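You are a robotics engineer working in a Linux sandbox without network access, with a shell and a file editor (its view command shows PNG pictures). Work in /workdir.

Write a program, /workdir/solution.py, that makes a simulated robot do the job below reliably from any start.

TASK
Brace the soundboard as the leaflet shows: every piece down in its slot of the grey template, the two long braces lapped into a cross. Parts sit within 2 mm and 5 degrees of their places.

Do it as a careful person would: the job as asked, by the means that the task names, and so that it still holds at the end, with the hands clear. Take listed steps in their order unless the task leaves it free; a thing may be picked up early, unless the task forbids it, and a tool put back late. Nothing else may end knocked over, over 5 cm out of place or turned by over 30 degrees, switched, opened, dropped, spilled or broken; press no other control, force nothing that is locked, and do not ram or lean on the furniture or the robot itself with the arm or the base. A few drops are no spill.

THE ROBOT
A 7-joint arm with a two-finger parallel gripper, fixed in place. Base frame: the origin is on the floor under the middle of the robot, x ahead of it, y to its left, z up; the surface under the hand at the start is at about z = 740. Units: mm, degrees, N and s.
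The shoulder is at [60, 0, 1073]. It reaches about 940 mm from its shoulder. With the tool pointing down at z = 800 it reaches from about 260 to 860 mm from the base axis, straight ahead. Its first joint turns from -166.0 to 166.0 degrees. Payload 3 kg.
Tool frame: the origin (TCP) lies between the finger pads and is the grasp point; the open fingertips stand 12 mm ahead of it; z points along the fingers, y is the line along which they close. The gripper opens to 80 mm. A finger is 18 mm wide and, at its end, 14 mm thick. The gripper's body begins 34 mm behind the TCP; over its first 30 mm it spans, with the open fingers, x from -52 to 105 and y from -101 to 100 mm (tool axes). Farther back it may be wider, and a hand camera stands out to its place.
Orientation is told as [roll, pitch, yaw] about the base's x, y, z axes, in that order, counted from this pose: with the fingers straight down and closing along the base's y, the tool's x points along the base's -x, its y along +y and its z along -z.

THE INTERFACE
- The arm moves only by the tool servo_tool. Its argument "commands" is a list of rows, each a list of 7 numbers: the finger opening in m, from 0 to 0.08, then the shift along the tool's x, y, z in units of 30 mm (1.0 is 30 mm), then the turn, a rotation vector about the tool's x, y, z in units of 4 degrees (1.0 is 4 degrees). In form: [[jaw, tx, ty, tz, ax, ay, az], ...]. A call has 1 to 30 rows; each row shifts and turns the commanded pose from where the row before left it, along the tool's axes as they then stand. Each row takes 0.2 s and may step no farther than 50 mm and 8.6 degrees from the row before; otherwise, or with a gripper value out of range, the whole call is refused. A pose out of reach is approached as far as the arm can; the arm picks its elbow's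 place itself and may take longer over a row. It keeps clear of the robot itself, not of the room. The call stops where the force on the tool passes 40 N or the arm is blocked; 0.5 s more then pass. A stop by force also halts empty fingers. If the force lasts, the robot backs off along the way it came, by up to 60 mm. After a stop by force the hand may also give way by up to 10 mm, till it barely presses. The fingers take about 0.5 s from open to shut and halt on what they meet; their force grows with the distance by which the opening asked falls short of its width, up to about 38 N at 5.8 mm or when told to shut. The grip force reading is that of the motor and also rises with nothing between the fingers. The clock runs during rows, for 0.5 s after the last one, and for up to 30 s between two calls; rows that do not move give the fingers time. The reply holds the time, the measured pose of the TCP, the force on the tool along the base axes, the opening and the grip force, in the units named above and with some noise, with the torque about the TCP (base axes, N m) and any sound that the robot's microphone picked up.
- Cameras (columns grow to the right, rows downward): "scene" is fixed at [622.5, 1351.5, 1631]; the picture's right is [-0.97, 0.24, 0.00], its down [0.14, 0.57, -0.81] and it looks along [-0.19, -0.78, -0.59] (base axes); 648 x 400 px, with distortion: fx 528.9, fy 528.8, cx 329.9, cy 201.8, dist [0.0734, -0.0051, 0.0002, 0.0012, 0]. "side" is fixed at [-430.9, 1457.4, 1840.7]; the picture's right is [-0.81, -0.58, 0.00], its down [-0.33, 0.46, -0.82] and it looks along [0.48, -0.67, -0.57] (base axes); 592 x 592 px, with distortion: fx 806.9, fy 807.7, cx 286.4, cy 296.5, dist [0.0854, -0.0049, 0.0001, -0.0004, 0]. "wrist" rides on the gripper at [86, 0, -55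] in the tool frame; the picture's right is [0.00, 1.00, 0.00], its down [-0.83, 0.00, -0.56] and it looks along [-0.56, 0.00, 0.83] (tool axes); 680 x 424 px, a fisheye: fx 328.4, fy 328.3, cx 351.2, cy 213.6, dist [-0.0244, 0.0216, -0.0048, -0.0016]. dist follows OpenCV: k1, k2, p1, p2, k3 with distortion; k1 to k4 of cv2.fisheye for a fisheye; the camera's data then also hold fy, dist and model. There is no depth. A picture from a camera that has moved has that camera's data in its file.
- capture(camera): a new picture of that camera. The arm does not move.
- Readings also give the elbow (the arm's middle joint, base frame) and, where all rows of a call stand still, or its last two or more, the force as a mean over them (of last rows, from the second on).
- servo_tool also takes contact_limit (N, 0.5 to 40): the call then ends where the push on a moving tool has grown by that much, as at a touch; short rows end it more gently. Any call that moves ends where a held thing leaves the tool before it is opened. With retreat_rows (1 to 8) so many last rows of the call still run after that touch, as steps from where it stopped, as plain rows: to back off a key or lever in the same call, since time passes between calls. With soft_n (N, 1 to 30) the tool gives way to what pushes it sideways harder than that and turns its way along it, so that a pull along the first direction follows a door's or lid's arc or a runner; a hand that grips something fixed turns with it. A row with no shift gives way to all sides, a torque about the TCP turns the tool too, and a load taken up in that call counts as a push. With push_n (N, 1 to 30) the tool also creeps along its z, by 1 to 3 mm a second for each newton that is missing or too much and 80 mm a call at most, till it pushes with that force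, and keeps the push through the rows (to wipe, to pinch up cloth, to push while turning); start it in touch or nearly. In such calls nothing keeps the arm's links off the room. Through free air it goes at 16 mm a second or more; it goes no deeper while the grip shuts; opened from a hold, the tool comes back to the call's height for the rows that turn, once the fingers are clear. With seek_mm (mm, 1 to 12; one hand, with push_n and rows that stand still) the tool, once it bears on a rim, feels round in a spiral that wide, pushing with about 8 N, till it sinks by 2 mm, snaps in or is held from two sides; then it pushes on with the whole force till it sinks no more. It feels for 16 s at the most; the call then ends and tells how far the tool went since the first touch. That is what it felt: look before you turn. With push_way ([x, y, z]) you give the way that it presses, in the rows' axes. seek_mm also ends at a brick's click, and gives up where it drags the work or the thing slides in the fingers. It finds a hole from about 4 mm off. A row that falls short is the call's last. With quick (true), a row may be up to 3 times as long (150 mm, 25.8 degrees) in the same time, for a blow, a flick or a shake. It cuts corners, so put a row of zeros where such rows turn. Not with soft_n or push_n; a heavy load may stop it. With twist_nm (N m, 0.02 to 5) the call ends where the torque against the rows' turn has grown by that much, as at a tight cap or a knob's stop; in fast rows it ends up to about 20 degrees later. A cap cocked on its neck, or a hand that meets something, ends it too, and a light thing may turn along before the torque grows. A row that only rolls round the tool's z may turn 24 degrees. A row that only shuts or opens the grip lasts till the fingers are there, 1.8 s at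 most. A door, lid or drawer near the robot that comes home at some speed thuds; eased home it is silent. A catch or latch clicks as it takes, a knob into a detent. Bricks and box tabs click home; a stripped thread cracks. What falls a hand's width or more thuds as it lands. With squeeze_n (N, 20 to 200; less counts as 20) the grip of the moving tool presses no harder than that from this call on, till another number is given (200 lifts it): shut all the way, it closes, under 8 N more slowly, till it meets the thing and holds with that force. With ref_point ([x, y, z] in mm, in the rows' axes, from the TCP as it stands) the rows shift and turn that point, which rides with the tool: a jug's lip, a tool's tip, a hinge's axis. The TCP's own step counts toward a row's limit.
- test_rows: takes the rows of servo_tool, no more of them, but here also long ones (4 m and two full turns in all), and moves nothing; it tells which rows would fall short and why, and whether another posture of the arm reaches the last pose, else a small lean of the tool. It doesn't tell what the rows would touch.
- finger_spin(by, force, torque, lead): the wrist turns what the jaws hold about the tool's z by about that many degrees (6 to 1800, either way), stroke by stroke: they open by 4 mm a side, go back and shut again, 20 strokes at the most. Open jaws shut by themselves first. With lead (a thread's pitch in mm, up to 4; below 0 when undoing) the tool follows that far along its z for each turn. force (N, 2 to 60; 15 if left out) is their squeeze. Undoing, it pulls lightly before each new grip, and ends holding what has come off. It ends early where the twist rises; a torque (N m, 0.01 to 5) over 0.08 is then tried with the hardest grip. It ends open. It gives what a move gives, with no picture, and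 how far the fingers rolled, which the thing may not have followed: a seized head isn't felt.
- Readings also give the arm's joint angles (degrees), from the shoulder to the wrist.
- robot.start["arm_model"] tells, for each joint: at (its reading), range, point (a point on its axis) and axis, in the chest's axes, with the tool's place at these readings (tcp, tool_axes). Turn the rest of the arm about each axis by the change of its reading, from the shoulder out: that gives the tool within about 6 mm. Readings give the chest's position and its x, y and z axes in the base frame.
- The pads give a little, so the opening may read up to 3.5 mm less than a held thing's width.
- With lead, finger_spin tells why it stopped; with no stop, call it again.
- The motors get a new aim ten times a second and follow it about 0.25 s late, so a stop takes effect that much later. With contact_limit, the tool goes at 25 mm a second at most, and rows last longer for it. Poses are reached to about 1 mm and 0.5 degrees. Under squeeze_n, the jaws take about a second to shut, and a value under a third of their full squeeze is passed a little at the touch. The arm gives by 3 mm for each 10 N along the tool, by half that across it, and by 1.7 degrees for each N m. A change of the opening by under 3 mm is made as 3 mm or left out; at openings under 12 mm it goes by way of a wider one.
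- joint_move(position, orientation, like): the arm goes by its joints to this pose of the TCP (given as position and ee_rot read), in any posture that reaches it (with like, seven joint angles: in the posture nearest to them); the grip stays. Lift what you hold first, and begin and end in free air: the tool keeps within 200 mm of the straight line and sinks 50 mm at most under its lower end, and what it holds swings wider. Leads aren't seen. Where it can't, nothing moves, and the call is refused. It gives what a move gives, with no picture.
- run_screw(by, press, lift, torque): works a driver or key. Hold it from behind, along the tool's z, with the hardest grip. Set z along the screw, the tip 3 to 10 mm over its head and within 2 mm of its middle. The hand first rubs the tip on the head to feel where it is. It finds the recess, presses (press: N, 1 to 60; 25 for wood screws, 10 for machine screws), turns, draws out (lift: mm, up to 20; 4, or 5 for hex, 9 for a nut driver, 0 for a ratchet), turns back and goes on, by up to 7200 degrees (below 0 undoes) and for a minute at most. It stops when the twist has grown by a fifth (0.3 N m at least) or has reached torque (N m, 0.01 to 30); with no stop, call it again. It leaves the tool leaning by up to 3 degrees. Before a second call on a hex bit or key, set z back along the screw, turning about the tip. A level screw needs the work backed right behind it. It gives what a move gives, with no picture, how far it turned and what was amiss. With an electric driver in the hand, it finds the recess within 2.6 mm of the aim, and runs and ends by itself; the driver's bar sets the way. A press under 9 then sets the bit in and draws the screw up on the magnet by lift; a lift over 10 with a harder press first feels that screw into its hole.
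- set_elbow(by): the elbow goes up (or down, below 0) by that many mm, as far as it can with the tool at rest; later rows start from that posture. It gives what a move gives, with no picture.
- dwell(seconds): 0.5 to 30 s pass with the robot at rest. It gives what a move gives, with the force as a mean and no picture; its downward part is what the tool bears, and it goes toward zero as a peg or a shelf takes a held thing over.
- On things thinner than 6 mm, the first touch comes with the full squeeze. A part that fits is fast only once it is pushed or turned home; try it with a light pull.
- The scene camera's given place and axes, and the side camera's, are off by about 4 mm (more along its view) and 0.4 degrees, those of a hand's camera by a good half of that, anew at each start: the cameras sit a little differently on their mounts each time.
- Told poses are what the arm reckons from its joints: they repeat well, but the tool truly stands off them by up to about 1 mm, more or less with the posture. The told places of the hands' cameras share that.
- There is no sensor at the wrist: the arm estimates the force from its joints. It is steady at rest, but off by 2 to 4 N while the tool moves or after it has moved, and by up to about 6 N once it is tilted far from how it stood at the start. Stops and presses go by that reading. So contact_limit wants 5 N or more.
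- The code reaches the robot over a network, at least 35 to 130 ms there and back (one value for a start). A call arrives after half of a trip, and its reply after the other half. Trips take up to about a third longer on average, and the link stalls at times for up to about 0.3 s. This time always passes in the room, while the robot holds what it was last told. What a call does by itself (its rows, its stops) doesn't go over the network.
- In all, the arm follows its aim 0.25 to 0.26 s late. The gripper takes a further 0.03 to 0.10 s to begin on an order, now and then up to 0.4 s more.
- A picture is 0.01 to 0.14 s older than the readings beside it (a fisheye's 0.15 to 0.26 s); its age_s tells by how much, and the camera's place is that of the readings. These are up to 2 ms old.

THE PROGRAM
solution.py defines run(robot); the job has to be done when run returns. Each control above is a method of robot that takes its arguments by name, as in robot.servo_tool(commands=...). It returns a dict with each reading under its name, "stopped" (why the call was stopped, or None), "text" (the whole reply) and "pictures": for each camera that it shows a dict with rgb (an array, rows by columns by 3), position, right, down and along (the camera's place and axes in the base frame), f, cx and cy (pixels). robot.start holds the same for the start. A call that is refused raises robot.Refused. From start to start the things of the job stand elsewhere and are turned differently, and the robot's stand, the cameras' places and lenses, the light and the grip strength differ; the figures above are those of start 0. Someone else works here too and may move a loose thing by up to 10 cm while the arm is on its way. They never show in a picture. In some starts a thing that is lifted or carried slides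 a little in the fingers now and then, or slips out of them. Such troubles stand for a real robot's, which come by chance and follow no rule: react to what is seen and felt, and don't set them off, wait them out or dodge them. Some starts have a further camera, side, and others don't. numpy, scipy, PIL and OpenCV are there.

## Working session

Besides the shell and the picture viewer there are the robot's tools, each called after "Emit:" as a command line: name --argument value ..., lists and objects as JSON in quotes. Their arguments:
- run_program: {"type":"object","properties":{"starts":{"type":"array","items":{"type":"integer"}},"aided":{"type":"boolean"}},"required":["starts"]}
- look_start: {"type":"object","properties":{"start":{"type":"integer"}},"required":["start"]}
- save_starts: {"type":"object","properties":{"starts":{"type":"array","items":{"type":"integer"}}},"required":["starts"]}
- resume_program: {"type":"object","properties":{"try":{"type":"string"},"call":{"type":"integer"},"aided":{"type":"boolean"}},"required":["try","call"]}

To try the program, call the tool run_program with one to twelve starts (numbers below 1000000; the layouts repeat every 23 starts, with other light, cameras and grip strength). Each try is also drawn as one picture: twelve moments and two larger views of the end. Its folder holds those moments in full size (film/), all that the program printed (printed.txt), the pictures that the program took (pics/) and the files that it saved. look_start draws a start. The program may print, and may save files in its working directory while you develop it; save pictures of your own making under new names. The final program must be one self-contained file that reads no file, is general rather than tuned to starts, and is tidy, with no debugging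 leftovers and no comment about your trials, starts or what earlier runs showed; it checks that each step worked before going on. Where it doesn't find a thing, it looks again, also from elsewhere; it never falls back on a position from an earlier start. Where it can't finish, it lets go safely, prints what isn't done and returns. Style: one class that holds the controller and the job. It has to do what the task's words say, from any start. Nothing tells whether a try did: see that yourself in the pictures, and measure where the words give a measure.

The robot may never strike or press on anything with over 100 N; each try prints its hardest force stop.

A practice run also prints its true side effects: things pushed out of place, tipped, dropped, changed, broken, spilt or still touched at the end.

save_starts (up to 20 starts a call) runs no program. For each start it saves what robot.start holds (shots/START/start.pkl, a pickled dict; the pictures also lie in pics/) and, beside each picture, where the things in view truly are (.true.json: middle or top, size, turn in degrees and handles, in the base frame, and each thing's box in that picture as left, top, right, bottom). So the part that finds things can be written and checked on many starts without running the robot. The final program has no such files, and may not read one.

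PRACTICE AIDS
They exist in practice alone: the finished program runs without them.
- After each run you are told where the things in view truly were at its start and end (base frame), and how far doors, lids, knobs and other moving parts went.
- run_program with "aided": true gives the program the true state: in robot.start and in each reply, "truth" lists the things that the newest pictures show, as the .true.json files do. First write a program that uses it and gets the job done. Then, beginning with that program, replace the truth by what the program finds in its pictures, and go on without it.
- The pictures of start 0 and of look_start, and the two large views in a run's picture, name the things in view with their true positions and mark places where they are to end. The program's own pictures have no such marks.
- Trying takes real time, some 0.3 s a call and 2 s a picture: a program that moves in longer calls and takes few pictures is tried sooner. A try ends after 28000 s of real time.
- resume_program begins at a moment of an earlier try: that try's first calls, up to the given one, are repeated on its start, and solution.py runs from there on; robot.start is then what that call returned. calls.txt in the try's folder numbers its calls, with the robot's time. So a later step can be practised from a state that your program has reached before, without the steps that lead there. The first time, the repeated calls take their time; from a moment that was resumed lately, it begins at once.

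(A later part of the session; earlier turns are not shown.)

```bash
cd /workdir; cat src/d_where.py
```

```text
    # ------------------------------------------------------------ what stands where

    def slot(self, index):
        _, x, y, yaw = STEPS[index]
        return self.board @ shift(x, y, -SLOT_DEPTH) @ turn(z=yaw)

    def empty_slots(self):
        return [index for index in range(len(STEPS)) if index not in self.seated]

    def slot_at(self, thing):
        """The empty slot of its own kind in which a piece lies, wholly or in part."""
        for index in self.empty_slots():
            local = inv(self.slot(index)) @ thing.pose
            if STEPS[index][0] is thing.piece and (abs(local[:2, 3]) < (20, 3)).all() and abs(local[1, 1]) > 0.997:
                return index
        return None

    def things(self, without=None):
        return [thing for thing in self.loose + self.clutter + list(self.seated.values()) if thing is not without]

    def overboard(self, pose):
        return cv2.pointPolygonTest(self.bench, tuple(pose[:2, 3]), True) < 15

    def is_bare(self, points):
        return sample(self.bare.cells, (points[None, :, :2] - self.bare.low) / self.bare.step).all()

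    def terrain(self, things, margin=0):
        """A function that gives the height of whatever stands at given points."""
        cell = 1.5
        heights = np.full((1500, 1500), self.table, np.float32)
        solids = [(hull_of(carry(thing.pose, chunk)), margin) for thing in things for chunk in chunks(thing.piece)]
        solids += [(stray, margin) for stray in self.strays if margin > 8]
        solids.append((flat([carry(turn(z=angle), (115, 0, 0)) + SHOULDER for angle in range(0, 360, 20)], 900), 0))
        if self.board is not None:
            parts = [flat(BASE, BASE_TOP), template_outline(5)] + [flat(clamp, CLAMP_TOP) for clamp in clamp_outlines()]
            solids += [(carry(self.board, part), margin) for part in parts]
        if self.leaflet is not None:
            for rise in np.arange(0, 1, 0.04):
                level = np.array([(-222, 139 * rise - 12), (222, 139 * rise - 12), (222, 205), (-222, 205)])
                solids.append((carry(self.leaflet, flat(level, 265 * (rise + 0.04))), 0))
        for shape, grow in sorted(solids, key=lambda solid: solid[0][0, 2]):
            pixels = shape[:, :2] / cell + 750
            paint(heights, pixels, shape[0, 2])
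            if grow:
                cv2.polylines(heights, [np.round(pixels * 8).astype(np.int32)], True, shape[0, 2], int(2 * grow / cell), shift=3)
        return lambda points: heights[tuple(np.clip(np.round(points[..., k] / cell + 750).astype(int), 0, 1499) for k in (1, 0))]

    def known_shapes(self, view, things, slots):
        """The polygons in a view that show these things and slots, the leaflet and the board's pale rims."""
        def seen(pose, polygon):
            return project(view, carry(pose, subdivide(polygon, 8)[0] if len(polygon) < 30 else polygon))

        def band(first, second):
            a, b = (project(view, carry(self.board, ring)) for ring in (first, second))
            return [hull([a[i - 1], a[i], b[i - 1], b[i]]) for i in range(len(a))]

        border = subdivide(flat(BASE), 12)[0]
        shapes = band(border + [0, 0, BASE_TOP], border + [0, 0, MAT_TOP])
        shapes += band(template_outline(-3), template_outline(9) + [0, 0, BASE_TOP])
        shapes += band(sound_hole(), sound_hole() + [0, 0, BASE_TOP])
        shapes += [hull(project(view, carry(self.board, np.vstack([flat(c), flat(c, CLAMP_TOP)])))) for c in clamp_outlines()]
        shapes += [seen(self.slot(index), slot_rim(STEPS[index][0])) for index in slots]
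        shapes += [shape for thing in things for shape in outlines(thing.piece, thing.pose, view)]
        if self.leaflet is not None:
            shapes += [seen(self.leaflet, LEAFLET[face]) for face in ([0, 1, 4, 3], [0, 1, 2], [3, 4, 5])]
        return shapes

    def find_leaflet(self, views):
        """The leaflet's foot is a block of its width that no view shows as mat, with mat before and beside it."""
        step, half, self.leaflet = 5, 52, None
        grid = ground(self.board[:2, 3] - 750, self.board[:2, 3] + 750, self.table, step)
        mat = np.nan_to_num(np.fmax.reduce(seen_from_above(views, 'mat', grid)))
        mat[self.terrain([])(grid) > self.table + 1] = 0.5
        matches = []
        for yaw in range(0, 360, 2):
            pattern = np.zeros((2 * half + 1,) * 2, np.float32)
            for (width, front, back), weight in [((235, -25, 90), 1), ((235, 0, 90), 3), ((210, 0, 90), 0), ((210, 0, 40), -1)]:
                block = [(-width, front, 0), (width, front, 0), (width, back, 0), (-width, back, 0)]
                paint(pattern, carry(turn(z=yaw), block)[:, :2] / step + half, weight)
            score = cv2.filter2D(mat - 0.5, -1, pattern, borderType=cv2.BORDER_CONSTANT) / abs(pattern).sum()
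            score *= grid @ turn(z=yaw)[:3, 1] > 400
            cell = np.unravel_index(score.argmax(), score.shape)
            matches.append((score[cell], shift(*grid[cell]) @ turn(z=yaw)))
        score, pose = max(matches, key=lambda match: match[0])
        note('   leaflet', score, pose[:2, 3], heading(pose))  #DEV
        if score < 0.24:
            raise RuntimeError('the leaflet was not found')
        self.leaflet = pose

    def find_bench(self, views):
        """Notes where the mat lies bare and how far it reaches."""
        step, low = 3.0, self.board[:2, 3] - 750
        grid = ground(low, low + 1500, self.table, step)
        bare = cv2.medianBlur((np.nan_to_num(np.fmax.reduce(seen_from_above(views, 'mat', grid))) > 0.5).astype(np.uint8), 3)
        _, labels, boxes, _ = cv2.connectedComponentsWithStats(cv2.erode(bare, np.ones((3, 3), np.uint8)))
        wide = np.isin(labels, 1 + np.flatnonzero(boxes[1:, 4] > 0.1 * boxes[1:, 4].max()))
        self.bench = hull(np.vstack([grid[wide][:, :2], carry(self.board, flat(BASE))[:, :2]]))
        self.bare = SimpleNamespace(cells=bare, grid=grid, low=low, step=step)

    def find_strays(self):
        """Notes the things on the mat that are no pieces."""
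        grid = self.bare.grid
        self.bare.cells |= self.terrain(self.loose, 7)(grid) > self.terrain([], 7)(grid)
        _, labels, boxes, _ = cv2.connectedComponentsWithStats(1 - self.bare.cells)
        self.strays = [hull_of(grid[labels == label] + [0, 0, 22]) for label in np.flatnonzero((boxes[:, 4] > 30) & (boxes[:, 4] < 2500))]

    def lay(self, piece, rest, middle, way, floor):
        """The pose that a piece takes when it is laid there."""
        x = np.arange(-piece.length / 2, piece.length / 2, 2)
        heights = floor(middle + np.outer(x, way))
        slopes = np.linspace(-0.4, 0.4, 81)
        levels = (heights - np.outer(slopes, x)).max(1)
        best = (levels + abs(slopes)).argmin()
        yaw = np.degrees(np.arctan2(way[1], way[0]))
        return shift(*middle, levels[best]) @ turn(z=yaw) @ turn(y=-np.degrees(np.arctan(slopes[best]))) @ rest

    def identify(self, streak, wanted, views, floor, evidence=None):
        """The piece and pose that suit a blob best, with how well the views bear them out."""
        middle, way, length = streak
        views = sorted((view for view in views if shows(view, np.r_[middle, self.table])),
                       key=lambda view: norm(view.pose[:2, 3] - middle))[:4]
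        best = SimpleNamespace(score=0.0)
        close = views and norm(views[0].pose[:3, 3] - np.r_[middle, self.table]) < 200
        reaches = (18, 12, 7, 4, 2) if close else (7, 4, 2)
        for piece in wanted:
            spare = (piece.length - length) / 2
            for slide in [0] if -12 < spare < 7 else [-spare, spare] if spare > 0 else []:
                centre = middle + slide * way
                if evidence and (evidence(centre + np.outer(np.linspace(-0.47, 0.47, 20) * piece.length, way)) < 0.3).mean() > 0.2:
                    continue
                for rest in rests(piece) + [shift(z=PLATE_REST.height) @ rest for rest in rests(piece) if piece is PLATE]:
                    laid = self.lay(piece, rest, centre, way, floor)
                    level = abs(laid[2, 0]) < 0.005
                    pose = fit_piece(piece, laid, views, [9, 9, 0.3, 0.03, 0.03, 6] if level else [9, 9, 3, 5, 3, 6], reaches)
                    score = agreement(piece, pose, views) * min(filling(piece, pose, views) + 0.1, 1) - 0.08 * (pose[2, 2] < 0.7)
                    if not close:
                        score -= 0.1 * sum(norm(place[:2] - pose[:2, 3]) < 12 for place in self.refuted)
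                    if score > best.score:
                        best = SimpleNamespace(piece=piece, pose=pose, score=score, level=laid[2, 3] if level else None, views=[])
        return best

    def fit_in_slot(self, index, view):
        """The pose that suits a piece in its slot best: down in it, or with either end or both riding high."""
        piece, best = STEPS[index][0], SimpleNamespace(score=0.0)
        lifts = [(0, 0, 0), (0, 5, 5)] + [(x, 0, 5) for x in (1, 5, 10)] + [(1, 0, 13), (1, 20, 0)] * (piece is HIGH_CROSS)
        for (x, a, b), side in itertools.product(lifts, (1, -1)):
            start = self.slot(index) @ shift(side * x, 0, (a + b) / 2) @ turn(y=side * np.degrees((a - b) / piece.length))
            pose = fit_piece(piece, start, [view], [1.5, 0.5, 1, 0.2, 60 / piece.length, 0.3], (5, 3, 2))
            score = agreement(piece, pose, [view]) * min(filling(piece, pose, [view]) + 0.1, 1) - 0.04 * (a + b > 0)
            if score > best.score:
                best = SimpleNamespace(piece=piece, pose=pose, score=score, level=None, views=[])
        return best

    def look_alikes(self, piece):
        """The piece and, if it is one of two loose cross braces, the other: only a close look tells those apart."""
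        waiting = [STEPS[index][0] for index in self.empty_slots()]
        return [piece] + [other for other in waiting if other is not piece and other.length == piece.length]

    def is_missing(self, piece):
        return any(other is piece for other in self.missing())

    def missing(self):
        wanted = [step[0] for step in STEPS]
        for thing in self.loose + list(self.seated.values()):
            wanted.pop([piece is thing.piece for piece in wanted].index(True))
        return wanted

    def overlaps(self, thing):
        """Whether most of a piece would lie where one that is known already does."""
        spine = carry(thing.pose, np.outer(np.linspace(-0.5, 0.5, 15) * thing.piece.length, [1, 0, 0]))
        return (self.terrain(self.loose, 3)(spine) > self.terrain([], 3)(spine)).mean() > 0.4

    def find_pieces(self, views, middle, reach):
        """Adds to the loose things those missing pieces that the views show within reach of a place."""
        step, low = 2.0, np.asarray(middle[:2]) - reach
        floor = self.terrain(self.seated.values())
        grid = ground(low, low + 2 * reach, 0, step)
        grid[..., 2] = self.terrain([])(grid)
        on_mat = np.zeros(grid.shape[:2], np.uint8)
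        paint(on_mat, (self.bench - low) / step, 1)
        for tone, lift in itertools.product(('dark', 'pale'), (3, 13, 22)):
            wanted = list({piece.name: piece for piece in self.missing() if piece.tone == tone}.values())
            if not wanted:
                continue
            open_views = [masked(view, self.known_shapes(view, self.things(), range(len(STEPS)))) for view in views]
            carved = np.fmin.reduce(seen_from_above(open_views, tone, grid + [0, 0, lift]))
            found = [self.identify(streak, wanted, open_views, floor, lambda xy: sample(carved, (xy[None] - low) / step))
                     for streak in streaks(np.where(on_mat, carved, 0), grid)]
            for thing in sorted(found, key=lambda thing: -thing.score):
                if thing.score > 0.53 and not self.is_missing(thing.piece):
                    thing.piece = self.look_alikes(thing.piece)[-1]
                if thing.score > 0.53 and self.is_missing(thing.piece) and not self.overlaps(thing):
                    self.loose.append(thing)
                    if thing.piece is PLATE and abs(thing.pose[2, 3] - self.table - PLATE_REST.height) < 2 and not self.clutter:
                        self.clutter.append(SimpleNamespace(piece=PLATE_REST, pose=at_height(thing.pose, self.table)))
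```

```bash
cd /workdir; cat src/e_work.py; cat src/z_dev.py; cat dev/build.sh
```

```text
    # ------------------------------------------------------------ finding one piece

    def middle(self, thing):
        return carry(thing.pose, [0, 0, thing.piece.height / 2])

    def forget(self, thing):
        self.loose = [other for other in self.loose if other is not thing]

    def open_view(self, view, thing=None):
        """The view without all that is known, but for this thing and the slot that it lies in."""
        index = self.slot_at(thing) if thing else None
        view = masked(view, self.known_shapes(view, self.things(thing), [i for i in self.empty_slots() if i != index]))
        if index is not None:
            view.floor = self.slot(index)[2, 3] + min(SLOT_DEPTH, thing.piece.height - 1)
        return view

    def search(self, place):
        """Looks from several sides at the surroundings of a place for whatever pieces are missing."""
        self.jaw = 80.0
        point, facing = np.r_[place[:2], self.table], heading(self.aim @ DOWN)
        poses = [self.vantage(point, [facing + yaw], 130) for yaw in (0, 90, 180, 270)]
        poses = sorted((pose for pose in poses if pose is not None), key=lambda pose: polar(pose)[3])
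        if poses:
            self.find_pieces([self.look(pose) for pose in poses], point, 240)

    def choose(self, index):
        """The loose piece for a step: one that was dropped on the board, else the nearest that stands upright."""
        piece, slot = STEPS[index][0], self.slot(index)
        for offset in (None, 0, 12):
            if offset is not None:
                self.loose = []
                self.find_pieces(self.survey(offset), self.board[:3, 3], 720)
            suitable = [thing for thing in self.loose if thing.piece is piece]
            if suitable:
                return min(suitable, key=lambda thing: norm((thing.pose - slot)[:2, 3]) + 2000 * (self.middle(thing)[2] < self.table + 14))
        raise RuntimeError(f'no {piece.name} was found')

    def inspect(self, thing):
        """Looks at a loose piece from its side to make sure what it is and how it lies. Gives the view if it is there."""
        piece, middle, index = thing.piece, self.middle(thing), self.slot_at(thing)
        self.jaw = 80.0
        yaws = [heading(thing.pose) + 90, heading(thing.pose) - 90]
        pose = self.vantage(middle, yaws, 42 + piece.length / 9, 32 if index is None else 0)
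        view = self.open_view(self.look(pose), thing) if pose is not None else None
        if view is None:
            found = SimpleNamespace(score=0.0)
        elif index is None:
            way = thing.pose[:2, 0] / norm(thing.pose[:2, 0])
            found = self.identify((middle[:2], way, piece.length), self.look_alikes(piece), [view] + thing.views,
                                  self.terrain(self.seated.values()))
        else:
            found = self.fit_in_slot(index, view)
        note('   side', brief(found) if found.score else 0)  #DEV
        if found.score < 0.55:
            self.forget(thing)
            return None
        if found.piece is not piece:
            for other in self.loose:
                other.piece = piece if other.piece is found.piece else other.piece
        vars(thing).update(vars(found))
        if found.piece is not piece:
            raise RuntimeError('it was the other cross brace')
        return view

    # ------------------------------------------------------------ planning

    def workable(self, tool, jaw, floor, gap):
        return in_reach(tool) and clearance(tool, hand_points(jaw), floor) > gap

    def seat_for(self, index, grip, walls):
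        """The piece's pose in its slot that the hand can reach with this grip, if any."""
        seats = [self.slot(index) @ twin for twin in STEPS[index][0].twins]
        seats = [seat for seat in seats if self.workable(shift(z=15) @ seat @ inv(grip), 40, walls, 0)]
        return min(seats, key=lambda seat: self.effort(seat @ inv(grip)), default=None)

    def usual_grasp(self, index, pose, floor, walls):
        """A grasp with which a piece can go straight into its slot, if there is one: the camera looks at its nearer end."""
        piece, grasps = STEPS[index][0], []
        for x, flip in [(x, flip) for x in piece.holds for flip in ([0, 180] if x == 0 else [180 * (x > 0)])]:
            grip = inv(shift(x, 0, piece.tips + 12) @ turn(z=flip) @ DOWN)
            tool, seat = pose @ inv(grip), self.seat_for(index, grip, walls)
            if seat is not None and pose[2, 2] > 0.99 and self.workable(tool, piece.width + 7, floor, 0.3):
                cost = self.effort(tool) + 10 * strain(seat @ inv(grip)) + self.chance(200)
                grasps.append(SimpleNamespace(tool=tool, axis=1, opening=piece.width + 7, cost=cost))
        return min(grasps, key=lambda grasp: grasp.cost, default=None)

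    def holds(self, thing):
        """Frames on top of a piece, however it lies, with y along an axis across which the jaws can span it."""
        piece, rotation = thing.piece, thing.pose[:3, :3]
        up = abs(rotation[2]).argmax()
        for axis in {0, 1, 2} - {up}:
            along = 3 - up - axis
            frame = np.eye(4)
            frame[:3, 1], frame[:3, 2] = np.eye(3)[axis], np.eye(3)[up] * np.sign(rotation[2, up])
            frame[:3, 0] = np.cross(frame[:3, 1], frame[:3, 2])
            points = carry(inv(frame), piece.points)
            middle, half = (points[:, 0].max() + points[:, 0].min()) / 2, np.ptp(points[:, 0]) / 2
            places = np.arange(0, 7 if along else 46 if piece is PLATE else half - 4, 5)
            for x in np.r_[places, -places[1:]]:
                near = points[abs(points[:, 0] - middle - x) < 8]
                (_, left, bottom), (_, right, top) = near.min(0), near.max(0)
                if right - left < 65:
                    spot = thing.pose @ frame @ shift(middle + x, (left + right) / 2, top - 2)
                    yield SimpleNamespace(frame=spot, axis=axis, span=right - left, height=top - bottom, cost=abs(x) / 8 + 8 * (axis == 0))

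    def any_grasp(self, thing, floor):
        """The least awkward grasp that gets hold of a piece where the usual ones do not."""
        leans = [(turn(z=flip) @ turn(roll, pitch), 1.2 * abs(roll) + 0.4 * abs(pitch))
                 for flip in (0, 180) for roll in range(-27, 28, 3) for pitch in range(-40, 41, 5)]
        options = [(hold.cost + cost + self.chance(8), hold, lean) for hold in self.holds(thing) for lean, cost in leans]
        bodies, best = {}, SimpleNamespace(cost=np.inf)
        for cost, hold, lean in sorted(options, key=lambda option: option[0]):
            tool = hold.frame @ lean @ shift(z=12) @ DOWN
            if cost > best.cost or not in_reach(tool, 725):
                continue
            opening = max(round(hold.span) + 5.5, 12.5)
            body = bodies[opening] = bodies[opening] if opening in bodies else hand_points(opening)
            deepest = hold.height - 2.5 + hold.span / 2 * abs(lean[2, 1])
            tool = tool @ shift(z=min((clearance(tool, body, floor) - 1.2) / -tool[2, 2], deepest))
            faces = between_jaws(thing.piece, inv(tool) @ thing.pose, hold.axis)
            bite = 0 if faces is None else min(12 - face[:, 2].min() for face in faces)
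            if bite > 2 and in_reach(tool, 716) and min(clearance(tool @ shift(z=-z), body, floor) for z in (0, 8, 25)) > 0.7:
                cost += 60 / min(bite, hold.height) + max(stretch(tool) - 708, 0) + strain(tool) / 3
                if cost < best.cost:
                    best = SimpleNamespace(tool=tool, axis=hold.axis, opening=opening, cost=cost)
        if best.cost == np.inf:
            raise RuntimeError(f'the {thing.piece.name} lies where the hand cannot take it')
        return best

    def chance(self, size):
        """Noise for a cost once a step has failed, so that it is not tried the same way over and over."""
        return self.dice.uniform(0, size) if self.restless else 0.0

    def parking_place(self, index):
        """A bare place on the mat nearby where the held piece can be laid, stood up and taken with a usual grasp."""
        piece, now = self.held.piece, self.aim @ self.grip
        rest = nearest_rest(piece, self.held.pose)
        floor, walls, body = self.terrain(self.things(), 6), self.terrain([]), hand_points(self.width + 7)
        half = np.array([piece.length / 2 + 12, piece.width / 2 + 24 + (piece.height / 2 + 8) * (rest[2, 2] < 0.5)])
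        room = ground(-half, half + 1, 0, 4).reshape(-1, 3)
        places = ground(now[:2, 3] - 720, now[:2, 3] + 720, self.table, 24).reshape(-1, 3)
        places = [place for place in places if 300 < norm((place - SHOULDER)[:2]) < 720 and self.is_bare(place[None])]
        options = itertools.product(places, range(-180, 180, 15))
        for place, spin in sorted(options, key=lambda o: norm(o[0] - now[:3, 3]) + 1.5 * abs(o[1])):
            pose = shift(*place) @ turn(z=heading(now) + spin)
            points, tool = carry(pose, room), pose @ rest @ inv(self.grip)
            if self.is_bare(points) and floor(points).max() < self.table + 1 and in_reach(tool) and strain(tool) < 15:
                lowest = carry(tool, body)[:, 2].min()
                if clearance(tool, body, floor) > lowest - self.table - 0.5 and self.usual_grasp(index, pose, floor, walls):
                    return shift(z=max(self.table - lowest, 0)) @ pose @ rest
        raise RuntimeError(f'there is no room to lay the {piece.name} down')

    def hover_pose(self, seat):
        """Where to hold the piece for a look at it and its slot: where the camera sees it against plain template."""
        piece, toe = self.held.piece, np.sign(self.grip[0, 0])
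        points = piece.points[carry(self.grip, piece.points)[:, 0] > 5]
        weights = 1 + 8 * (points[:, 0] * toe > piece.length / 2 - 0.5)
        poses = [seat @ shift(toe * x, side * (piece.width + y), 21) for x in (0, 10, 20) for y in (7, 12, 17) for side in (1, -1)]
        local = inv(self.board) @ np.array(poses)
        eyes = np.array([carry(pose @ inv(self.grip), CAMERA) for pose in local])[:, None]
        rays = np.array([carry(pose, points) for pose in local]) - eyes
        scores = bareness(eyes - rays * eyes[..., 2:] / rays[..., 2:]) @ weights / weights.sum()
        return max(zip(poses, scores), key=lambda o: o[1] - 0.03 * norm((o[0] - seat)[:2, 3]) + self.chance(1))[0] @ inv(self.grip)

    # ------------------------------------------------------------ handling

    def sight(self, thing, tool, side_view, floor):
        """Takes a last look at a piece from behind this tool pose, and gives the pose as it has to be then."""
        piece, grip = thing.piece, inv(tool) @ thing.pose
        self.jaw = 80.0
        back = next((z for z in (38, 50, 65) if clearance(tool @ shift(z=-z), hand_points(80), floor) > 5), 80)
        view = self.open_view(self.look(tool @ shift(z=-back)), thing)
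        pose = fit_piece(piece, thing.pose, [view, side_view], [3, 3, 0.3, 0.03, 0.03, 2] if thing.level else [3, 3, 3, 3, 3, 2])
        pose = fit_piece(piece, pose, [view], [0.5, 1, 0.05, 0.02, 0.02, 0.5], (4, 2, 2))
        note('   along', (inv(thing.pose) @ pose)[:3, 3], heading(inv(thing.pose) @ pose), agreement(piece, pose, [view]), 'dz', thing.level and pose[2, 3] - thing.level)  #DEV
        if agreement(piece, pose, [view]) < 0.5:
            thing.views = [view]
            raise RuntimeError(f'the {piece.name} does not lie as it seemed to')
        thing.pose = at_height(pose, 0.3 * pose[2, 3] + 0.7 * thing.level) if thing.level else pose
        return thing.pose @ inv(grip)

    def pick(self, thing, grasp, side_view, floor):
        piece, tool = thing.piece, self.sight(thing, grasp.tool, side_view, floor)
        self.set_jaw(grasp.opening)
        above = tool @ shift(z=-piece.height - 3)
        self.move(line(self.aim, above, 12))
        self.trim(above, np.zeros(3), (1.2, 0.7, 2))
        if self.send(line(self.aim, self.aim @ inv(above) @ tool, 3), contact_limit=10):
            raise RuntimeError(f'the fingers met something on the way to the {piece.name}')
        self.trim(tool, np.zeros(3), (1.5, 1.0, 0.3 if piece.height < 10 else 0.6))
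        self.set_jaw(0)
        grip, width = squeezed(piece, inv(self.at) @ thing.pose, grasp.axis)
        note('   width', self.width, width, 'axis', grasp.axis, polar(self.at))  #DEV
        if abs(self.width - width + 1) > 2.5:
            raise RuntimeError(f'the fingers did not close on the {piece.name}')
        self.forget(thing)
        self.held, self.grip = thing, grip
        self.move(line(self.aim, shift(z=14) @ self.aim, 6))

    def let_go(self):
        """Takes the load off the fingers, opens them a little and draws them away."""
        piece, self.held = self.held.piece, None
        self.send(line(self.aim, at_height(self.aim, self.at[2, 3] + 0.7), 2))
        self.set_jaw(max(self.width + 6, 12.5))
        self.move(line(self.aim, self.aim @ shift(z=-piece.height - 12), 6))

    def lay_down(self, pose):
        """Lowers the held piece onto this place until it bears."""
        thing, tool = self.held, pose @ inv(self.grip)
        self.travel(shift(z=16) @ tool)
        self.send(line(self.aim, shift(z=-1.5) @ tool, 2) + [shift(z=-1.5) @ tool])
        thing.pose = at_height(pose, self.table + nearest_rest(thing.piece, pose)[2, 3])
        self.let_go()
        self.loose.append(thing)

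    def stand_up(self, thing, side_view, floor):
        """Rolls a piece that lies on its side onto its underside. Tells whether there was room for that.

        One fingertip presses on it just inside its underside, draws it up on edge and sinks, so that the edge slides under.
        """
        piece, side = thing.piece, np.sign(thing.pose[2, 1])
        size, jaw = piece.width, piece.height + piece.width + 6
        edge = shift(y=-side * size / 2) @ turn(-90 * side) @ turn(z=90 + 90 * side)     # y runs to its top, z up
        path = [(0.25 * size, size + 3), (0.25 * size, size - 1.5), (-0.36 * size, 0.95 * size - 1.5), (-0.46 * size, 1.5)]

        def stations(frame, hand):
            return [frame @ shift(0, y + jaw / 2, z + 12) @ hand for y, z in path]

        places = np.arange(0, piece.length / 2 - 15, 15)
        hands = [shift(x) @ turn(z=flip) @ DOWN for x in np.r_[places, -places[1:]] for flip in (0, 180)]
        hands = [hand for hand in hands if all(self.workable(tool, jaw, floor, 0.5) for tool in stations(thing.pose @ edge, hand))]
        if not hands or abs(thing.pose[2, 1]) < 0.99:
            return False
        hand = min(hands, key=lambda hand: self.effort(thing.pose @ edge @ hand) + 5 * abs(hand[0, 3]) + self.chance(300))
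        self.sight(thing, stations(thing.pose @ edge, hand)[1], side_view, floor)
        self.set_jaw(jaw)
        jaw, edge = self.width, thing.pose @ edge
        start = stations(edge, hand)[0]
        self.move(line(self.aim, start, 8))
        self.trim(start, np.array([0, 0, 12]), (2, 0.3, 0.4))
        stages = stations(shift(*(self.aim - start)[:3, 3]) @ edge, hand)
        self.send([pose for a, b in zip(stages, stages[1:]) for pose in line(a, b, size / 6)])
        note('   rolled', carry(inv(edge) @ self.at, (0, 0, 12)) - [0, jaw / 2, 0], REC.log[-1][2]['force'])  #DEV
        away = self.aim @ inv(hand) @ shift(y=-2) @ hand
        self.move(line(self.aim, away, 1) + line(away, shift(z=piece.height + 12) @ away, 6))
        thing.pose = edge @ shift(y=0.1 * size) @ turn(z=90 + 90 * side)
        return True

    def aim_at_slot(self, index, seat):
        """Holds the piece beside its slot and measures both in one picture. Gives the seat, or None if the piece slid."""
        piece = self.held.piece
        view = self.look(self.hover_pose(seat))
        held = SimpleNamespace(piece=piece, pose=self.at @ self.grip)
        open_view = self.open_view(view)
        pose = fit_piece(piece, held.pose, [open_view], [4, 1, 2, 0.3, 2, 1], (16, 10, 6, 3, 2))
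        toe = np.array([np.sign(self.grip[0, 0]) * piece.length / 2, 0, 3])
        slide = inv(held.pose) @ pose
        note('   in hand', carry(slide, toe) - toe, rotvec(slide), agreement(piece, pose, [open_view]))  #DEV
        if norm(carry(slide, toe) - toe) > 2.8 or norm(rotvec(slide)) > 2.8:
            return None
        held.pose = fit_piece(piece, held.pose, [open_view], [1, 1, 0.05, 0.05, 0.03, 1], (6, 4, 2, 2))
        if agreement(piece, held.pose, [open_view]) < 0.5:
            return None
        self.grip = inv(self.at) @ held.pose
        view = masked(view, [shape for thing in self.things() + [held] for shape in outlines(thing.piece, thing.pose, view)], 3)
        others = [i for i in self.empty_slots() if i != index]
        board, _ = fit_slots(view, self.board, [index] + others, [1.5, 1.5, 0.3, 0.05, 0.05, 0.4], (8, 5, 3))
        board, share = fit_slots(view, board, [index], [0.3, 0.3, 0.01, 0.01, 0.01, 0.1], (3, 2, 2))
        note('   grip', self.grip[:3, 3], 'slot', (inv(seat) @ board @ inv(self.board) @ seat)[:3, 3], heading(inv(self.board) @ board), share)  #DEV
        if share < 0.3:
            raise RuntimeError(f'the slot of the {piece.name} was not made out')
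        return board @ inv(self.board) @ seat

    def insert(self, index, seat):
        """Dips the piece's nearer end into the slot, slides it up to the slot's end and lowers the rest after it.

        The lapped brace has no play lengthwise and goes straight down. Tells whether the piece went in.
        """
        piece = self.held.piece
        lapped = piece is HIGH_CROSS
        toe = np.sign(self.grip[0, 0]) * piece.length / 2
        give = 0 if lapped else np.sign(toe)
        back = give * (2.4 if piece is PLATE else 1.4)
        tilt = np.sign(toe) * max(np.degrees(3.5 / piece.length), 1.0 if lapped else 1.3, 4 * (piece is PLATE))
        bottom = max(0, SLOT_DEPTH + 12 - self.grip[2, 3])          # the fingertips may meet the template first
        above = SLOT_DEPTH + 2 + 3 * lapped
        guide = carry(self.grip, (LAP + (toe - LAP) / 3 if lapped else toe, 0, 0))

        def tool(x, y, z, tilted):
            return seat @ shift(x + toe, y, z) @ turn(y=tilt * tilted) @ shift(-toe) @ inv(self.grip)

        self.move(line(self.aim, tool(0, 0, 21, 0), 8))
        tries = [(0, 0), (0, 0.5), (0, -0.5), (0.7, 0), (-0.7, 0), (0, 0), (0.7, 0.5), (-0.7, -0.5), (0.7, -0.5), (-0.7, 0.5),
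                 (0, 1.0), (0, -1.0), (1.4, 0), (-1.4, 0)]
        for x, y in tries:
            start = tool(x - back, y, above, 1)
            self.move(line(self.aim, start, 5), contact_limit=14)
            self.trim(start, guide, (0.22 if lapped else 0.6, 0.17, 0.7))
            offset = shift(*(self.aim - start)[:3, 3])
            stages = [self.aim] + [offset @ stage for stage in (
                tool(x - back, y, 2, 1), tool(x + 0.9 * give, y, 2, 1), tool(x + 0.9 * give, y, bottom, 0),
                tool(x + 0.3 * give, y, bottom - 1.5, 0))]
            self.send([pose for a, b in zip(stages, stages[1:]) for pose in line(a, b, 1.5)] + stages[-1:], contact_limit=14)
            height = carry(inv(seat) @ self.at, self.grip[:3, 3] * [0, 0, 1])[2]
            note('   tap', x, y, height - bottom, (inv(seat) @ self.at @ self.grip)[:2, 3], rotvec(inv(seat) @ self.at @ self.grip), REC.log[-1][2]['force'])  #DEV
            if height < bottom + 0.42 * (SLOT_DEPTH - bottom):
                return True
            self.move(line(self.aim, shift(z=above + 2 - height) @ self.aim, 4))
        return False

    def rub_home(self, thing):
        """Presses both ends of the plate with the open fingertips, and rubs it into its slot if it rides on the rim.

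        Tells whether the fingertips then rest on the template.
        """
        slot = self.slot(0)
        level = min((slot @ shift(z=SLOT_DEPTH + 12) @ turn(z=yaw) @ DOWN for yaw in (90, -90)), key=self.effort)
        pressed = shift(z=-1.5) @ level
        self.travel(shift(z=16) @ level)
        self.send(line(self.aim, pressed, 2.5) + [pressed] * 2)
        note('   pressed', self.at[2, 3] - level[2, 3], REC.log[-1][2]['force'])  #DEV
        if self.at[2, 3] > level[2, 3] + 1.5:
            home = shift(*(slot - thing.pose)[:2, 3]) @ pressed
            spiral = [shift(angle / 5 * np.cos(angle), angle / 5 * np.sin(angle)) @ home for angle in np.arange(0, 19, 0.5)]
            self.send(line(pressed, home, 1) + spiral + line(spiral[-1], pressed, 1))
            note('   rubbed', self.at[2, 3] - level[2, 3], REC.log[-1][2]['force'])  #DEV
        flush = self.at[2, 3] < level[2, 3] + 1.5
        self.move(line(self.aim, shift(z=20) @ self.aim, 6))
        return flush

    def check(self, index):
        """Looks whether a piece lies in its slot with both ends down; one that rides on the rim counts as loose."""
        piece, slot = STEPS[index][0], self.slot(index)
        self.seated.pop(index, None)
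        thing = SimpleNamespace(piece=piece, pose=slot, views=[])
        self.loose.append(thing)
        if self.inspect(thing):
            ends = carry(inv(slot) @ thing.pose, rectangle(piece.length, 0))[:, 2]
            note('   ends', ends[:2], (inv(slot) @ thing.pose)[:2, 3])  #DEV
            if self.rub_home(thing) if piece is PLATE else ends.max() < 2.5 and norm((thing.pose - slot)[:2, 3]) < 1.9:
                self.forget(thing)
                self.seated[index] = SimpleNamespace(piece=piece, pose=slot)
        return index in self.seated

    def recover(self):
        """Frees the hand after a trouble, and looks for a piece that it lost."""
        lost = (self.at @ self.grip)[:3, 3] if self.held and self.width < 3 else None
        if lost is not None:
            self.held = None
        if not self.held:
            self.set_jaw(max(self.width + 5, self.jaw, 12.5))
        self.send(line(self.aim, shift(z=30) @ self.aim, 8) + [shift(z=30) @ self.aim])
        self.resync()
        if lost is not None:
            self.search(lost)

    # ------------------------------------------------------------ the steps

    def attempt(self, index):
        """Brings a step's piece one stage nearer to its slot."""
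        if self.held:
            self.lay_down(self.parking_place(index))
        if self.restless and self.is_missing(STEPS[index][0]) and self.check(index):
            return
        thing = self.choose(index)
        side_view = self.inspect(thing)
        if side_view is None:
            self.refuted.append(self.middle(thing))
            self.search(self.middle(thing))
            return
        floor, walls = self.terrain(self.things(thing), 1 if self.chance(1) > 0.5 else 2.4), self.terrain([])
        if abs(thing.pose[2, 1]) > 0.7 and self.stand_up(thing, side_view, floor):
            return
        grasp = self.usual_grasp(index, thing.pose, floor, walls)
        self.pick(thing, grasp or self.any_grasp(thing, floor), side_view, floor)
        seat = self.seat_for(index, self.grip, walls) if grasp else None
        if seat is not None:
            seat = self.aim_at_slot(index, seat)
        if seat is not None and self.insert(index, seat):
            self.let_go()
            if not self.check(index) and self.is_missing(thing.piece):
                self.search(seat[:3, 3])
                self.restless = True

    def persist(self, step, done, tries, trouble):
        """Repeats a step until it is done, freeing the hand after each trouble."""
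        upset = self.restless = False
        for count in range(tries):
            if done():
                return
            self.restless = self.restless or upset or count > 2
            try:
                if upset:
                    self.recover()
                upset = False
                step()
            except RuntimeError as error:
                trouble, upset = error, True
        if not done():
            raise RuntimeError(trouble)

    def seat_pieces(self):
        for index in self.empty_slots():
            trouble = f'the {STEPS[index][0].name} did not go into its slot'
            self.persist(lambda: self.attempt(index), lambda: index in self.seated, 24, trouble)

    def review(self):
        """Looks over the whole board, and closely at each piece that does not show clearly in its slot."""
        self.jaw = 80.0
        facing = heading(self.aim @ DOWN)
        poses = [self.vantage(carry(self.board, (x, 0, 0)), [facing], 150, 25) for x in (-110, 70)]
        views = [self.look(pose) for pose in poses if pose is not None]
        for index, thing in sorted(self.seated.items())[1:]:          # the sunken plate cannot have been dislodged
            del self.seated[index]
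            scores = [agreement(thing.piece, thing.pose, [self.open_view(view, thing)]) for view in views]
            note('   review', index, np.array(scores))  #DEV
            self.seated[index] = thing
            if max(scores, default=0) < 0.55:
                self.check(index)

    def withdraw(self):
        """Puts down whatever the hand still holds and takes it clear of the work."""
        with suppress(RuntimeError):
            self.recover()
            if self.held:
                self.lay_down(self.parking_place(self.empty_slots()[0]))
        with suppress(RuntimeError):
            if self.held:
                self.send(line(self.aim, at_height(self.aim, self.table), 4), contact_limit=8)
                self.let_go()
        with suppress(RuntimeError):
            bearing, radius, _, wrist, _, _ = polar(self.aim, self.wrist)
            self.travel(unpolar(bearing, min(radius, 520), self.table + 260, np.clip(wrist, -90, 160)))

    def run(self):
        try:
            self.persist(self.get_bearings, lambda: self.bench is not None, 3, None)
            self.seat_pieces()
            with suppress(RuntimeError):
                self.review()
            self.seat_pieces()
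        except RuntimeError as error:
            print(f'Not finished: {error}. Not in their slots:', ', '.join(STEPS[i][0].name for i in self.empty_slots()))
        self.withdraw()


def run(robot):
    Job(robot).run()


import pickle, time, traceback
class Recorder:
    def __init__(s, robot):
        s.robot, s.start, s.Refused, s.log = robot, robot.start, robot.Refused, []
    def __getattr__(s, name):
        def call(**kw):
            r = getattr(s.robot, name)(**kw)
            q = {k: v for k, v in r.items() if k != 'text'}
            if q.get('pictures'):
                q['pictures'] = {n: dict(p, rgb=None) for n, p in q['pictures'].items()}
            s.log.append((name, kw, q))
            if r['stopped']: note('   stop:', r['stopped'][:90], 'z=%.1f w=%.1f' % (r['position'][2], r['grip_width']), r['force'])
            return r
        return call
NOTES, SNAPS = [], []
def note(*a): NOTES.append('%d ' % len(REC.log) + ' '.join(str(np.round(x, 2)) if isinstance(x, (float, np.ndarray, np.floating)) else str(x) for x in a))
def brief(x):
    if isinstance(x, np.ndarray) and x.shape == (4, 4): return '(%.1f %.1f %.1f %.1f)' % (*x[:3, 3], heading(x))
    if hasattr(x, 'piece'): return x.piece.name + brief(x.pose) + ('%.2f' % x.score if hasattr(x, 'score') else '')
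    if isinstance(x, (int, bool, float, np.bool_)) or x is None: return str(x)
    return '.'
def traced(name):
    f = getattr(Job, name)
    def g(self, *a):
        SNAPS.append((len(REC.log), name, pickle.dumps(([x for x in a if not hasattr(x, 'rgb') and not callable(x)] if name != 'find_pieces' else list(a[1:]), {k: v for k, v in vars(self).items() if k != 'robot' and (k != 'bare' or len(SNAPS) < 7)}))))
        try: r = f(self, *a)
        except RuntimeError as e:
            if name in ('attempt', 'get_bearings', 'recover'): note(name, 'TROUBLE', e)
            raise
        if name not in ('attempt',): note(name, *[brief(x) for x in a], '->', brief(r))
        if name == 'find_pieces': note('   missing', [p.name for p in self.missing()])
        return r
    setattr(Job, name, g)
for _n in 'attempt get_bearings recover find_pieces feel_template inspect any_grasp stand_up pick lay_down aim_at_slot insert check'.split(): traced(_n)
def restore(j, run, n, name=None):
    import glob
    KINDS = {k.name: k for k in (PLATE, LOW_CROSS, HIGH_CROSS, LONG_TONE, SHORT_TONE, FINGER, GRAFT, THICK, TAIL, PLATE_REST)}
    snaps = pickle.load(open(glob.glob(f'/workdir/runs/{run}*/log.pkl')[0], 'rb'))[2]
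    k, nm, b = [x for x in snaps if x[0] <= n and name in (None, x[1])][-1]; a, st = pickle.loads(b); st.pop("bare", 0) if callable(st.get("bare")) else 0; vars(j).update(st); j.bare = pickle.loads(snaps[6][2])[1]['bare']
    for t in j.things() + ([j.held] if j.held else []) + [x for x in a if hasattr(x, 'piece')]: t.piece = KINDS[t.piece.name]
    return a
def run(robot):
    global REC
    np.set_printoptions(suppress=True, linewidth=200, precision=2)
    REC = Recorder(robot); j = Job(REC); t = time.process_time()
    try: DEV(j) if 'DEV' in globals() else j.run()
    except Exception: print(traceback.format_exc()[-900:])
    print('calls', len(REC.log), 'cpu %.0f' % (time.process_time() - t), 'seated', len(j.seated))
    pickle.dump((dict(robot.start, pictures=None), REC.log, SNAPS), open('log.pkl', 'wb')); open('trace.txt', 'w').write('\n'.join(NOTES) + '\n')
#!/bin/sh
cd /workdir
if [ "$1" = final ]; then cat src/[a-y]_*.py | grep -v '#DEV$' > solution.py; else cat src/[a-z]_*.py $1 > solution.py; fi
python3 -m py_compile solution.py && wc -l solution.py
```

```bash
cd /workdir; cat dev/lib.py dev/ed.py dev/sum.py dev/t14.py dev/t25.py dev/t26.py; ls runs | tail -20; ls dev
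```

```text
import sys,pickle,time,glob,json
exec(''.join(open(f).read() for f in sorted(glob.glob('/workdir/src/[a-y]_*.py'))))
np.set_printoptions(suppress=True, linewidth=200, precision=2)
class Dummy:
    def __init__(s,start): s.start=start
def load(run):
    start,log=pickle.load(open(glob.glob(f'/workdir/runs/{run}/log.pkl')[0],'rb')); j=Job(Dummy(start)); views=[]; truths=[]
    for n,(name,kw,r) in enumerate(log):
        if 'position' in r and 'ee_rot' in r: j.read(r)
        if name=='capture':
            p=dict(r['pictures']['wrist']); p['rgb']=cv2.imdecode(p['rgb'],1); v=as_view(p); v.tool,v.width,v.n,v.truth=j.at,j.width,n+1,r.get('truth'); views.append(j.develop(v))
    return j,views,log
def dots(im,px,col,k=1):
    for p in px:
        x,y=int(round((p[0]+.5)*k-.5)),int(round((p[1]+.5)*k-.5))
        if 0<=x<im.shape[1] and 0<=y<im.shape[0]: im[y,x]=col
def sheet(ims,n,name='a'):
    ims=list(ims)
    while len(ims)%n: ims.append(0*ims[0])
    cv2.imwrite(f'/workdir/view/{name}.png',np.vstack([np.hstack(ims[i:i+n]) for i in range(0,len(ims),n)])[...,::-1])
def grey(m,lo=-.3,hi=1.3): return np.dstack([np.clip((m-lo)/(hi-lo)*255,0,255).astype(np.uint8)]*3)
RUNS={'009_start2':(452.9,261.7,-45),'009_start0':(405,214,-90),'009_start14':(523,261.7,-45),'009_start8':(505,15.3,-90),'009_start5':(593.5,261.7,-45),'009_start19':(487.7,297,-45)}
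def calibrated(run):
    import os
    j,V,log=load(run); f=f'/workdir/dev/cal_{run}.pkl'
    if os.path.exists(f): j.board,j.mount=pickle.load(open(f,'rb'))
    else:
        b=RUNS[run]; j.board=shift(b[0],b[1],760)@turn(z=b[2]); j.learn_colours(V[1]); V=[j.develop(v) for v in V]
        j.fit_board(V[1:2],[9,9,9,3]+[1e-3]*6,(5,4,3,2)); U=V[1:2]+V[11:]
        q=j.fit_board(U,[9,9,9,3,3,3,3,.5,.5,.5],(12,10,8,6,4)); U=V[1:]; q=j.fit_board(U,[9,9,9,3,3,3,3,.5,.5,.5],(4,3,3,2,2)); dz=760-j.board[2,3]
        j.board=shift(z=dz)@j.board; j.mount=inv(U[0].told)@shift(z=dz)@U[0].told@j.mount
        print(run,q,dz,j.board[:3,3],heading(j.board),j.mount[:3,3],rotvec(j.mount))
        pickle.dump((j.board,j.mount),open(f,'wb'))
    j.develop(V[1]); j.learn_colours(V[1]); V=[j.develop(v) for v in V]
    T={(t['name'],tuple(t['centre'])):t for v in V for t in (v.truth or [])}
    return j,V,[T[k] for k in sorted(T)]
NAMES={'dark bridge plate':'bridge plate','flat neck graft':'neck graft'}
def compare(j,T):
    for th in j.loose:
        c=carry(th.pose,[0,0,th.piece.height/2]); t=min(T,key=lambda t:norm(np.array(t['centre'])-c))
        yaw=t['yaw']-(90 if 'plate' in t['name'] else 0); m=360/len(th.piece.twins)
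        print('   %-28s %.2f %s d=%s dyaw=%.1f up=%.2f'%(th.piece.name,th.score,'' if NAMES.get(t['name'],t['name'])==th.piece.name else 'WRONG '+t['name'],c-t['centre'],(heading(th.pose)-yaw+m/2)%m-m/2,th.pose[2,2]))
    print('   missing',[p.name for p in j.missing()])
def note(*a): print(*[np.round(x,2) if isinstance(x,(float,np.ndarray,np.floating)) else x for x in a])
def brief(x): return x.piece.name+str(x.pose[:3,3])+' %.1f %.2f'%(heading(x.pose),x.score)
KINDS={k.name:k for k in (PLATE,LOW_CROSS,HIGH_CROSS,LONG_TONE,SHORT_TONE,FINGER,GRAFT,THICK,TAIL,PLATE_REST)}
class Run:
    def __init__(s,name):
        s.dir=glob.glob(f'/workdir/runs/{name}*')[0]; s.start,s.log,s.snaps=pickle.load(open(s.dir+'/log.pkl','rb'))
    def job(s,n,name=None):
        """state at the last traced entry at or before call n"""
        k,nm,b=[x for x in s.snaps if x[0]<=n and name in (None,x[1])][-1]; a,st=pickle.loads(b); j=Job(Dummy(s.start)); vars(j).update(st)
        if 'bare' not in st: j.bare=pickle.loads(s.snaps[6][2])[1]['bare']
        for t in j.things()+([j.held] if j.held else [])+[x for x in a if hasattr(x,'piece')]: t.piece=KINDS[t.piece.name]
        return j,a
    def view(s,j,n):
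        r=s.log[n-1][2]; p=dict(r['pictures']['wrist']); p['rgb']=cv2.imread(sorted(glob.glob(s.dir+'/pics/*_wrist.png'),key=lambda f:int(f.split('/')[-1].split('_')[0]))[1+s.shots().index(n)])[...,::-1].copy()
        j.read(([s.start]+[x[2] for x in s.log[:n] if 'ee_rot' in x[2]])[-1]); v=as_view(p); v.tool,v.width,v.truth=j.at,j.width,r.get('truth'); return j.develop(v)
    def shots(s,a=0,b=1e9): return [i+1 for i,x in enumerate(s.log) if x[0]=='capture' and a<=i+1<=b]
def overlay(v,items,k=2,box=None,dim=True):
    im=v.lens['rgb'].copy()
    if dim: im[v.clear==0]=im[v.clear==0]*.6
    im=cv2.resize(im,None,fx=k,fy=k,interpolation=cv2.INTER_CUBIC)
    for pts,col in items: dots(im,project(v,pts),col,k)
    return im if box is None else im[box[1]*k:box[3]*k,box[0]*k:box[2]*k]
def layout(i):
    b,T,L=pickle.load(open('/workdir/dev/layouts2.pkl','rb'))[i]; j=Job(Dummy({'position':[400,0,1000],'ee_rot':[0,0,0],'grip_width':80,'joint angles':[0]*7})); j.board=b; j.leaflet=L if i!=12 else b@shift(0,250,-20)
    for t in T:
        nm=NAMES.get(t['name'],t['name'])
        if nm in KINDS: j.loose.append(SimpleNamespace(piece=KINDS[nm],pose=shift(*t['centre'][:2],t['foot_top_z'][0])@turn(z=t['yaw']-90*('plate' in nm))))
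    j.clutter=[SimpleNamespace(piece=PLATE_REST,pose=at_height(t.pose,740)) for t in j.loose if t.piece is PLATE]
    return j
def replay(R,name,lo=0,hi=1e9):
    """calls each traced entry of a method again on its logged pictures; moves do nothing"""
    for k,nm,b in R.snaps:
        if nm!=name or not lo<=k<=hi: continue
        j,a=R.job(k,name); shots=iter(R.shots(k+1))
        j.look=lambda pose=None,j=j,shots=shots: R.view(j,next(shots)); j.search=lambda p: None
        if name=='inspect': a=[min(j.loose,key=lambda t:norm(t.pose-a[0].pose))]
        print(k,end=' ')
        try: yield j,a,getattr(j,name)(*a)
        except RuntimeError as e: print(e)
def ed(name,*pairs):
    import glob
    p=glob.glob(f'/workdir/src/{name}_*.py')[0]; s=open(p).read()
    for a,b in zip(pairs[::2],pairs[1::2]):
        if isinstance(a,tuple):
            i=s.index(a[0]); k=s.index(a[1],i+1); s=s[:i]+b+s[k:]
        else:
            assert s.count(a)==1,(s.count(a),a); s=s.replace(a,b)
    open(p,'w').write(s)
"""short account of runs: true end errors against the program's own slots, and troubles"""
exec(open('/workdir/dev/lib.py').read())
import re
for d in sorted(glob.glob('/workdir/runs/'+sys.argv[1]+'*')):
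    T=open(d+'/trace.txt').read().replace('top-notched cross brace','X1').replace('bottom-notched cross brace','X2').replace('finger brace','F').split('\n'); out=[]
    for l in T:
        n=l.split(' ')[0]
        if 'TROUBLE' in l: out.append(n+'!'+l.split('TROUBLE ')[1].replace('the ','').replace(' out of fingers','')[:34])
        elif ' lay_down' in l: out.append(n+' park')
        elif ' stand_up' in l: out.append(n+' standup'+l[-5:].strip()[0])
        elif ' any_grasp' in l: out.append(n+' any')
        elif 'aim_at_slot' in l and l.endswith('None'): out.append(n+' slid')
        elif ' inspect' in l and l.endswith('None'): out.append(n+' gone:'+l.split()[2][:5])
        elif ' insert' in l and l.endswith('False'): out.append(n+' NOT IN')
        elif ' check' in l and l.endswith('False'): out.append(n+' CHECK'+l.split()[2])
        elif ' missing [\'' in l: out.append(n+' miss'+l.split('missing')[1][:22])
        elif ' short [' in l: out.append(n+' short')
        elif ' rubbed' in l: out.append(n+' rub'+l.split()[2])
        elif 'passed its limit' in l: out.append(n+' FORCE')
    print(d.split('/')[-1],'taps',sum(' tap ' in l for l in T),'picks',sum(' pick ' in l for l in T),':','; '.join(out))
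exec(open('dev/lib.py').read())
for i in (map(int,sys.argv[1].split(',')) if sys.argv[1:] else range(23)):
    j=layout(i); walls=j.terrain([]); out=[]
    order=[s[0] for s in STEPS]
    for th in sorted(j.loose,key=lambda t:[p is t.piece for p in order].index(True)):
        idx=[p is th.piece for p in order].index(True); floor=j.terrain(j.things(th),2.4)
        if j.vantage(j.middle(th),[heading(th.pose)+90,heading(th.pose)-90],42+th.piece.length/9) is None: out.append('NOVIEW '+th.piece.name)
        if j.usual_grasp(idx,th.pose,floor,walls) is None:
            r=polar(th.pose@DOWN)[1]; t=time.time()
            try:
                G=j.any_grasp(th,floor); g=inv(th.pose)@G.tool; bite=min(12-f[:,2].min() for f in between_jaws(th.piece,inv(g),G.axis))
                out.append('%s r%.0f a%d x%.0f b%.1f (%.0f %.0f)'%(th.piece.name[:6],r,G.axis,g[0,3],bite,*np.degrees(np.arcsin(G.tool[2,1::-1])))+(' %.0fs'%(time.time()-t))*(time.time()-t>3))
            except RuntimeError: out.append('FAIL %s r%.0f'%(th.piece.name,r))
        j.forget(th)
    print(i,'; '.join(out))
exec(open('/workdir/dev/lib.py').read())
for x in replay(Run(sys.argv[1]),sys.argv[2],*map(int,sys.argv[3:])): pass
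exec(open('/workdir/dev/lib.py').read())
for run in sys.argv[1:]:
    R=Run(run); k=[x[0] for x in R.snaps if x[1]=='find_pieces'][0]; j,a=R.job(k,'find_pieces'); V=[R.view(j,n) for n in R.shots(0,k)][1:11]
    j.find_bench(V); o=j.identify; seen=[]
    def idf(*a):
        t=o(*a)
        if t.score>.3: seen.append(t)
        return t
    j.identify=idf; t=time.time(); j.find_pieces(V,*a); print(run,'%.0fs'%(time.time()-t),' '.join('%s%.2f'%(t.piece.name[:2],t.score) for t in j.loose),'| missing',[p.name for p in j.missing()],'| other',[brief(t) for t in seen if not any(t is u for u in j.loose)])
011_start8
012_start8
013_start0
014_start0
015_start0
016_start0
017_start0
018_start0
019_start0
020_start0
021_start0
021_start8
022_start8
023_start0
023_start14
024_start49
024_start51
024_start53
024_start61
024_start65
base.py
build.sh
cal_009_start0.pkl
cal_009_start14.pkl
cal_009_start19.pkl
cal_009_start2.pkl
cal_009_start5.pkl
cal_009_start8.pkl
col.py
col2.py
crop.py
ed.py
exp1.py
exp2.py
exp3.py
exp4.py
exp5.py
exp6.py
exp7.py
exp8.py
exp9.py
geo.pkl
geo.py
layouts.pkl
layouts.py
layouts2.pkl
layouts2.py
leaf.py
lib.py
mech.py
outline.py
prof.py
q.py
show.py
sum.py
sweep.py
t1.py
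t10.py
t11.py
t12.py
t13.py
t14.py
t15.py
t16.py
t17.py
t18.py
t19.py
t2.py
t20.py
t21.py
t22.py
t23.py
t24.py
t25.py
t26.py
t27.py
t28.py
t29.py
t3.py
t30.py
t4.py
t5.py
t6.py
t7.py
t8.py
t9.py
tr.sh
truth.py
v.py
v2.py
```

```bash
cd /workdir; cat dev/t30.py; cat dev/t29.py; ls -la view | tail -5
```

```text
exec(open('/workdir/dev/lib.py').read())
ims=[]
for s,cam in [(0,'scene'),(0,'side'),(3,'scene'),(5,'side'),(7,'scene'),(8,'side'),(11,'scene'),(14,'side'),(15,'side'),(2,'side'),(4,'side'),(9,'side')]:
    st=pickle.load(open(f'/workdir/shots/{s}/start.pkl','rb'))
    if cam not in st['pictures'] or len(ims)==6: continue
    j=Job(Dummy(st)); v=as_view(st['pictures'][cam]); box=subdivide(flat([(-52,-101),(105,-101),(105,101),(-52,101)],-34),3)[0]
    u,w=project(v,carry(j.at,(10,0,-70))).astype(int)
    if min(u,w)<50: continue
    ims.append(overlay(v,[(carry(j.at,box),(255,0,0)),(carry(j.at,[CAMERA,(0,0,0)]),(0,0,255))],4,(u-50,w-50,u+50,w+50)))
sheet([i for i in ims if i.shape[:2]==(400,400)],3)
exec(open('/workdir/dev/lib.py').read())
from scipy.optimize import least_squares
from scipy.linalg import expm
def screw(c):
    w=np.radians(c[4:]*4); M=np.zeros((4,4)); M[:3,:3]=np.cross(np.eye(3),w); M[:3,3]=c[1:4]*30; return expm(M)
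for run,lo,hi in [('023_start0',44,307),('023_start14',175,585)]:
  R=Run(run); j=Job(Dummy(R.start))
  for name,f in [('exact',lambda c:shift(*c[1:4]*30)@turn(*c[4:]*4))]+[('round%d'%d,lambda c,d=d:shift(*c[1:4].round(d)*30)@turn(*c[4:].round(d)*4)) for d in (2,3,4)]+[('f32',lambda c:shift(*c[1:4].astype(np.float16).astype(float)*30)@turn(*c[4:].astype(np.float16).astype(float)*4))]:
    j.read(R.log[lo-1][2]); aim=j.at.copy(); A=[];B=[]
    for n,(nm,kw,r) in list(enumerate(R.log))[lo:hi]:
        if nm!='servo_tool': continue
        j.read(r)
        if r['stopped']: print(n+1,'stop'); break
        for c in kw['commands']: aim=aim@f(np.array(c))
        if not np.any(np.abs(kw['commands'][-1][1:])>1e-9): A.append(aim); B.append(j.at)
    A=np.array(A);B=np.array(B)
    res=least_squares(lambda x:((nudge(x)@A)[:,:3,3]-B[:,:3,3]).ravel(),np.zeros(6),loss='soft_l1')
    print(run,name,len(A),res.x,res.fun.reshape(-1,3).std(0), [round(float(np.abs(x).mean()),2) for x in np.array_split(res.fun,8)])
-rw-r--r--  1 agent agent 2373692 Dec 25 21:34 b.png
-rw-r--r--  1 agent agent 2605342 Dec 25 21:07 w0.png
-rw-r--r--  1 agent agent 2478225 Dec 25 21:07 w12.png
-rw-r--r--  1 agent agent 2480888 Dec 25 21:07 w18.png
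-rw-r--r--  1 agent agent 2675115 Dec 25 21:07 w6.png
```

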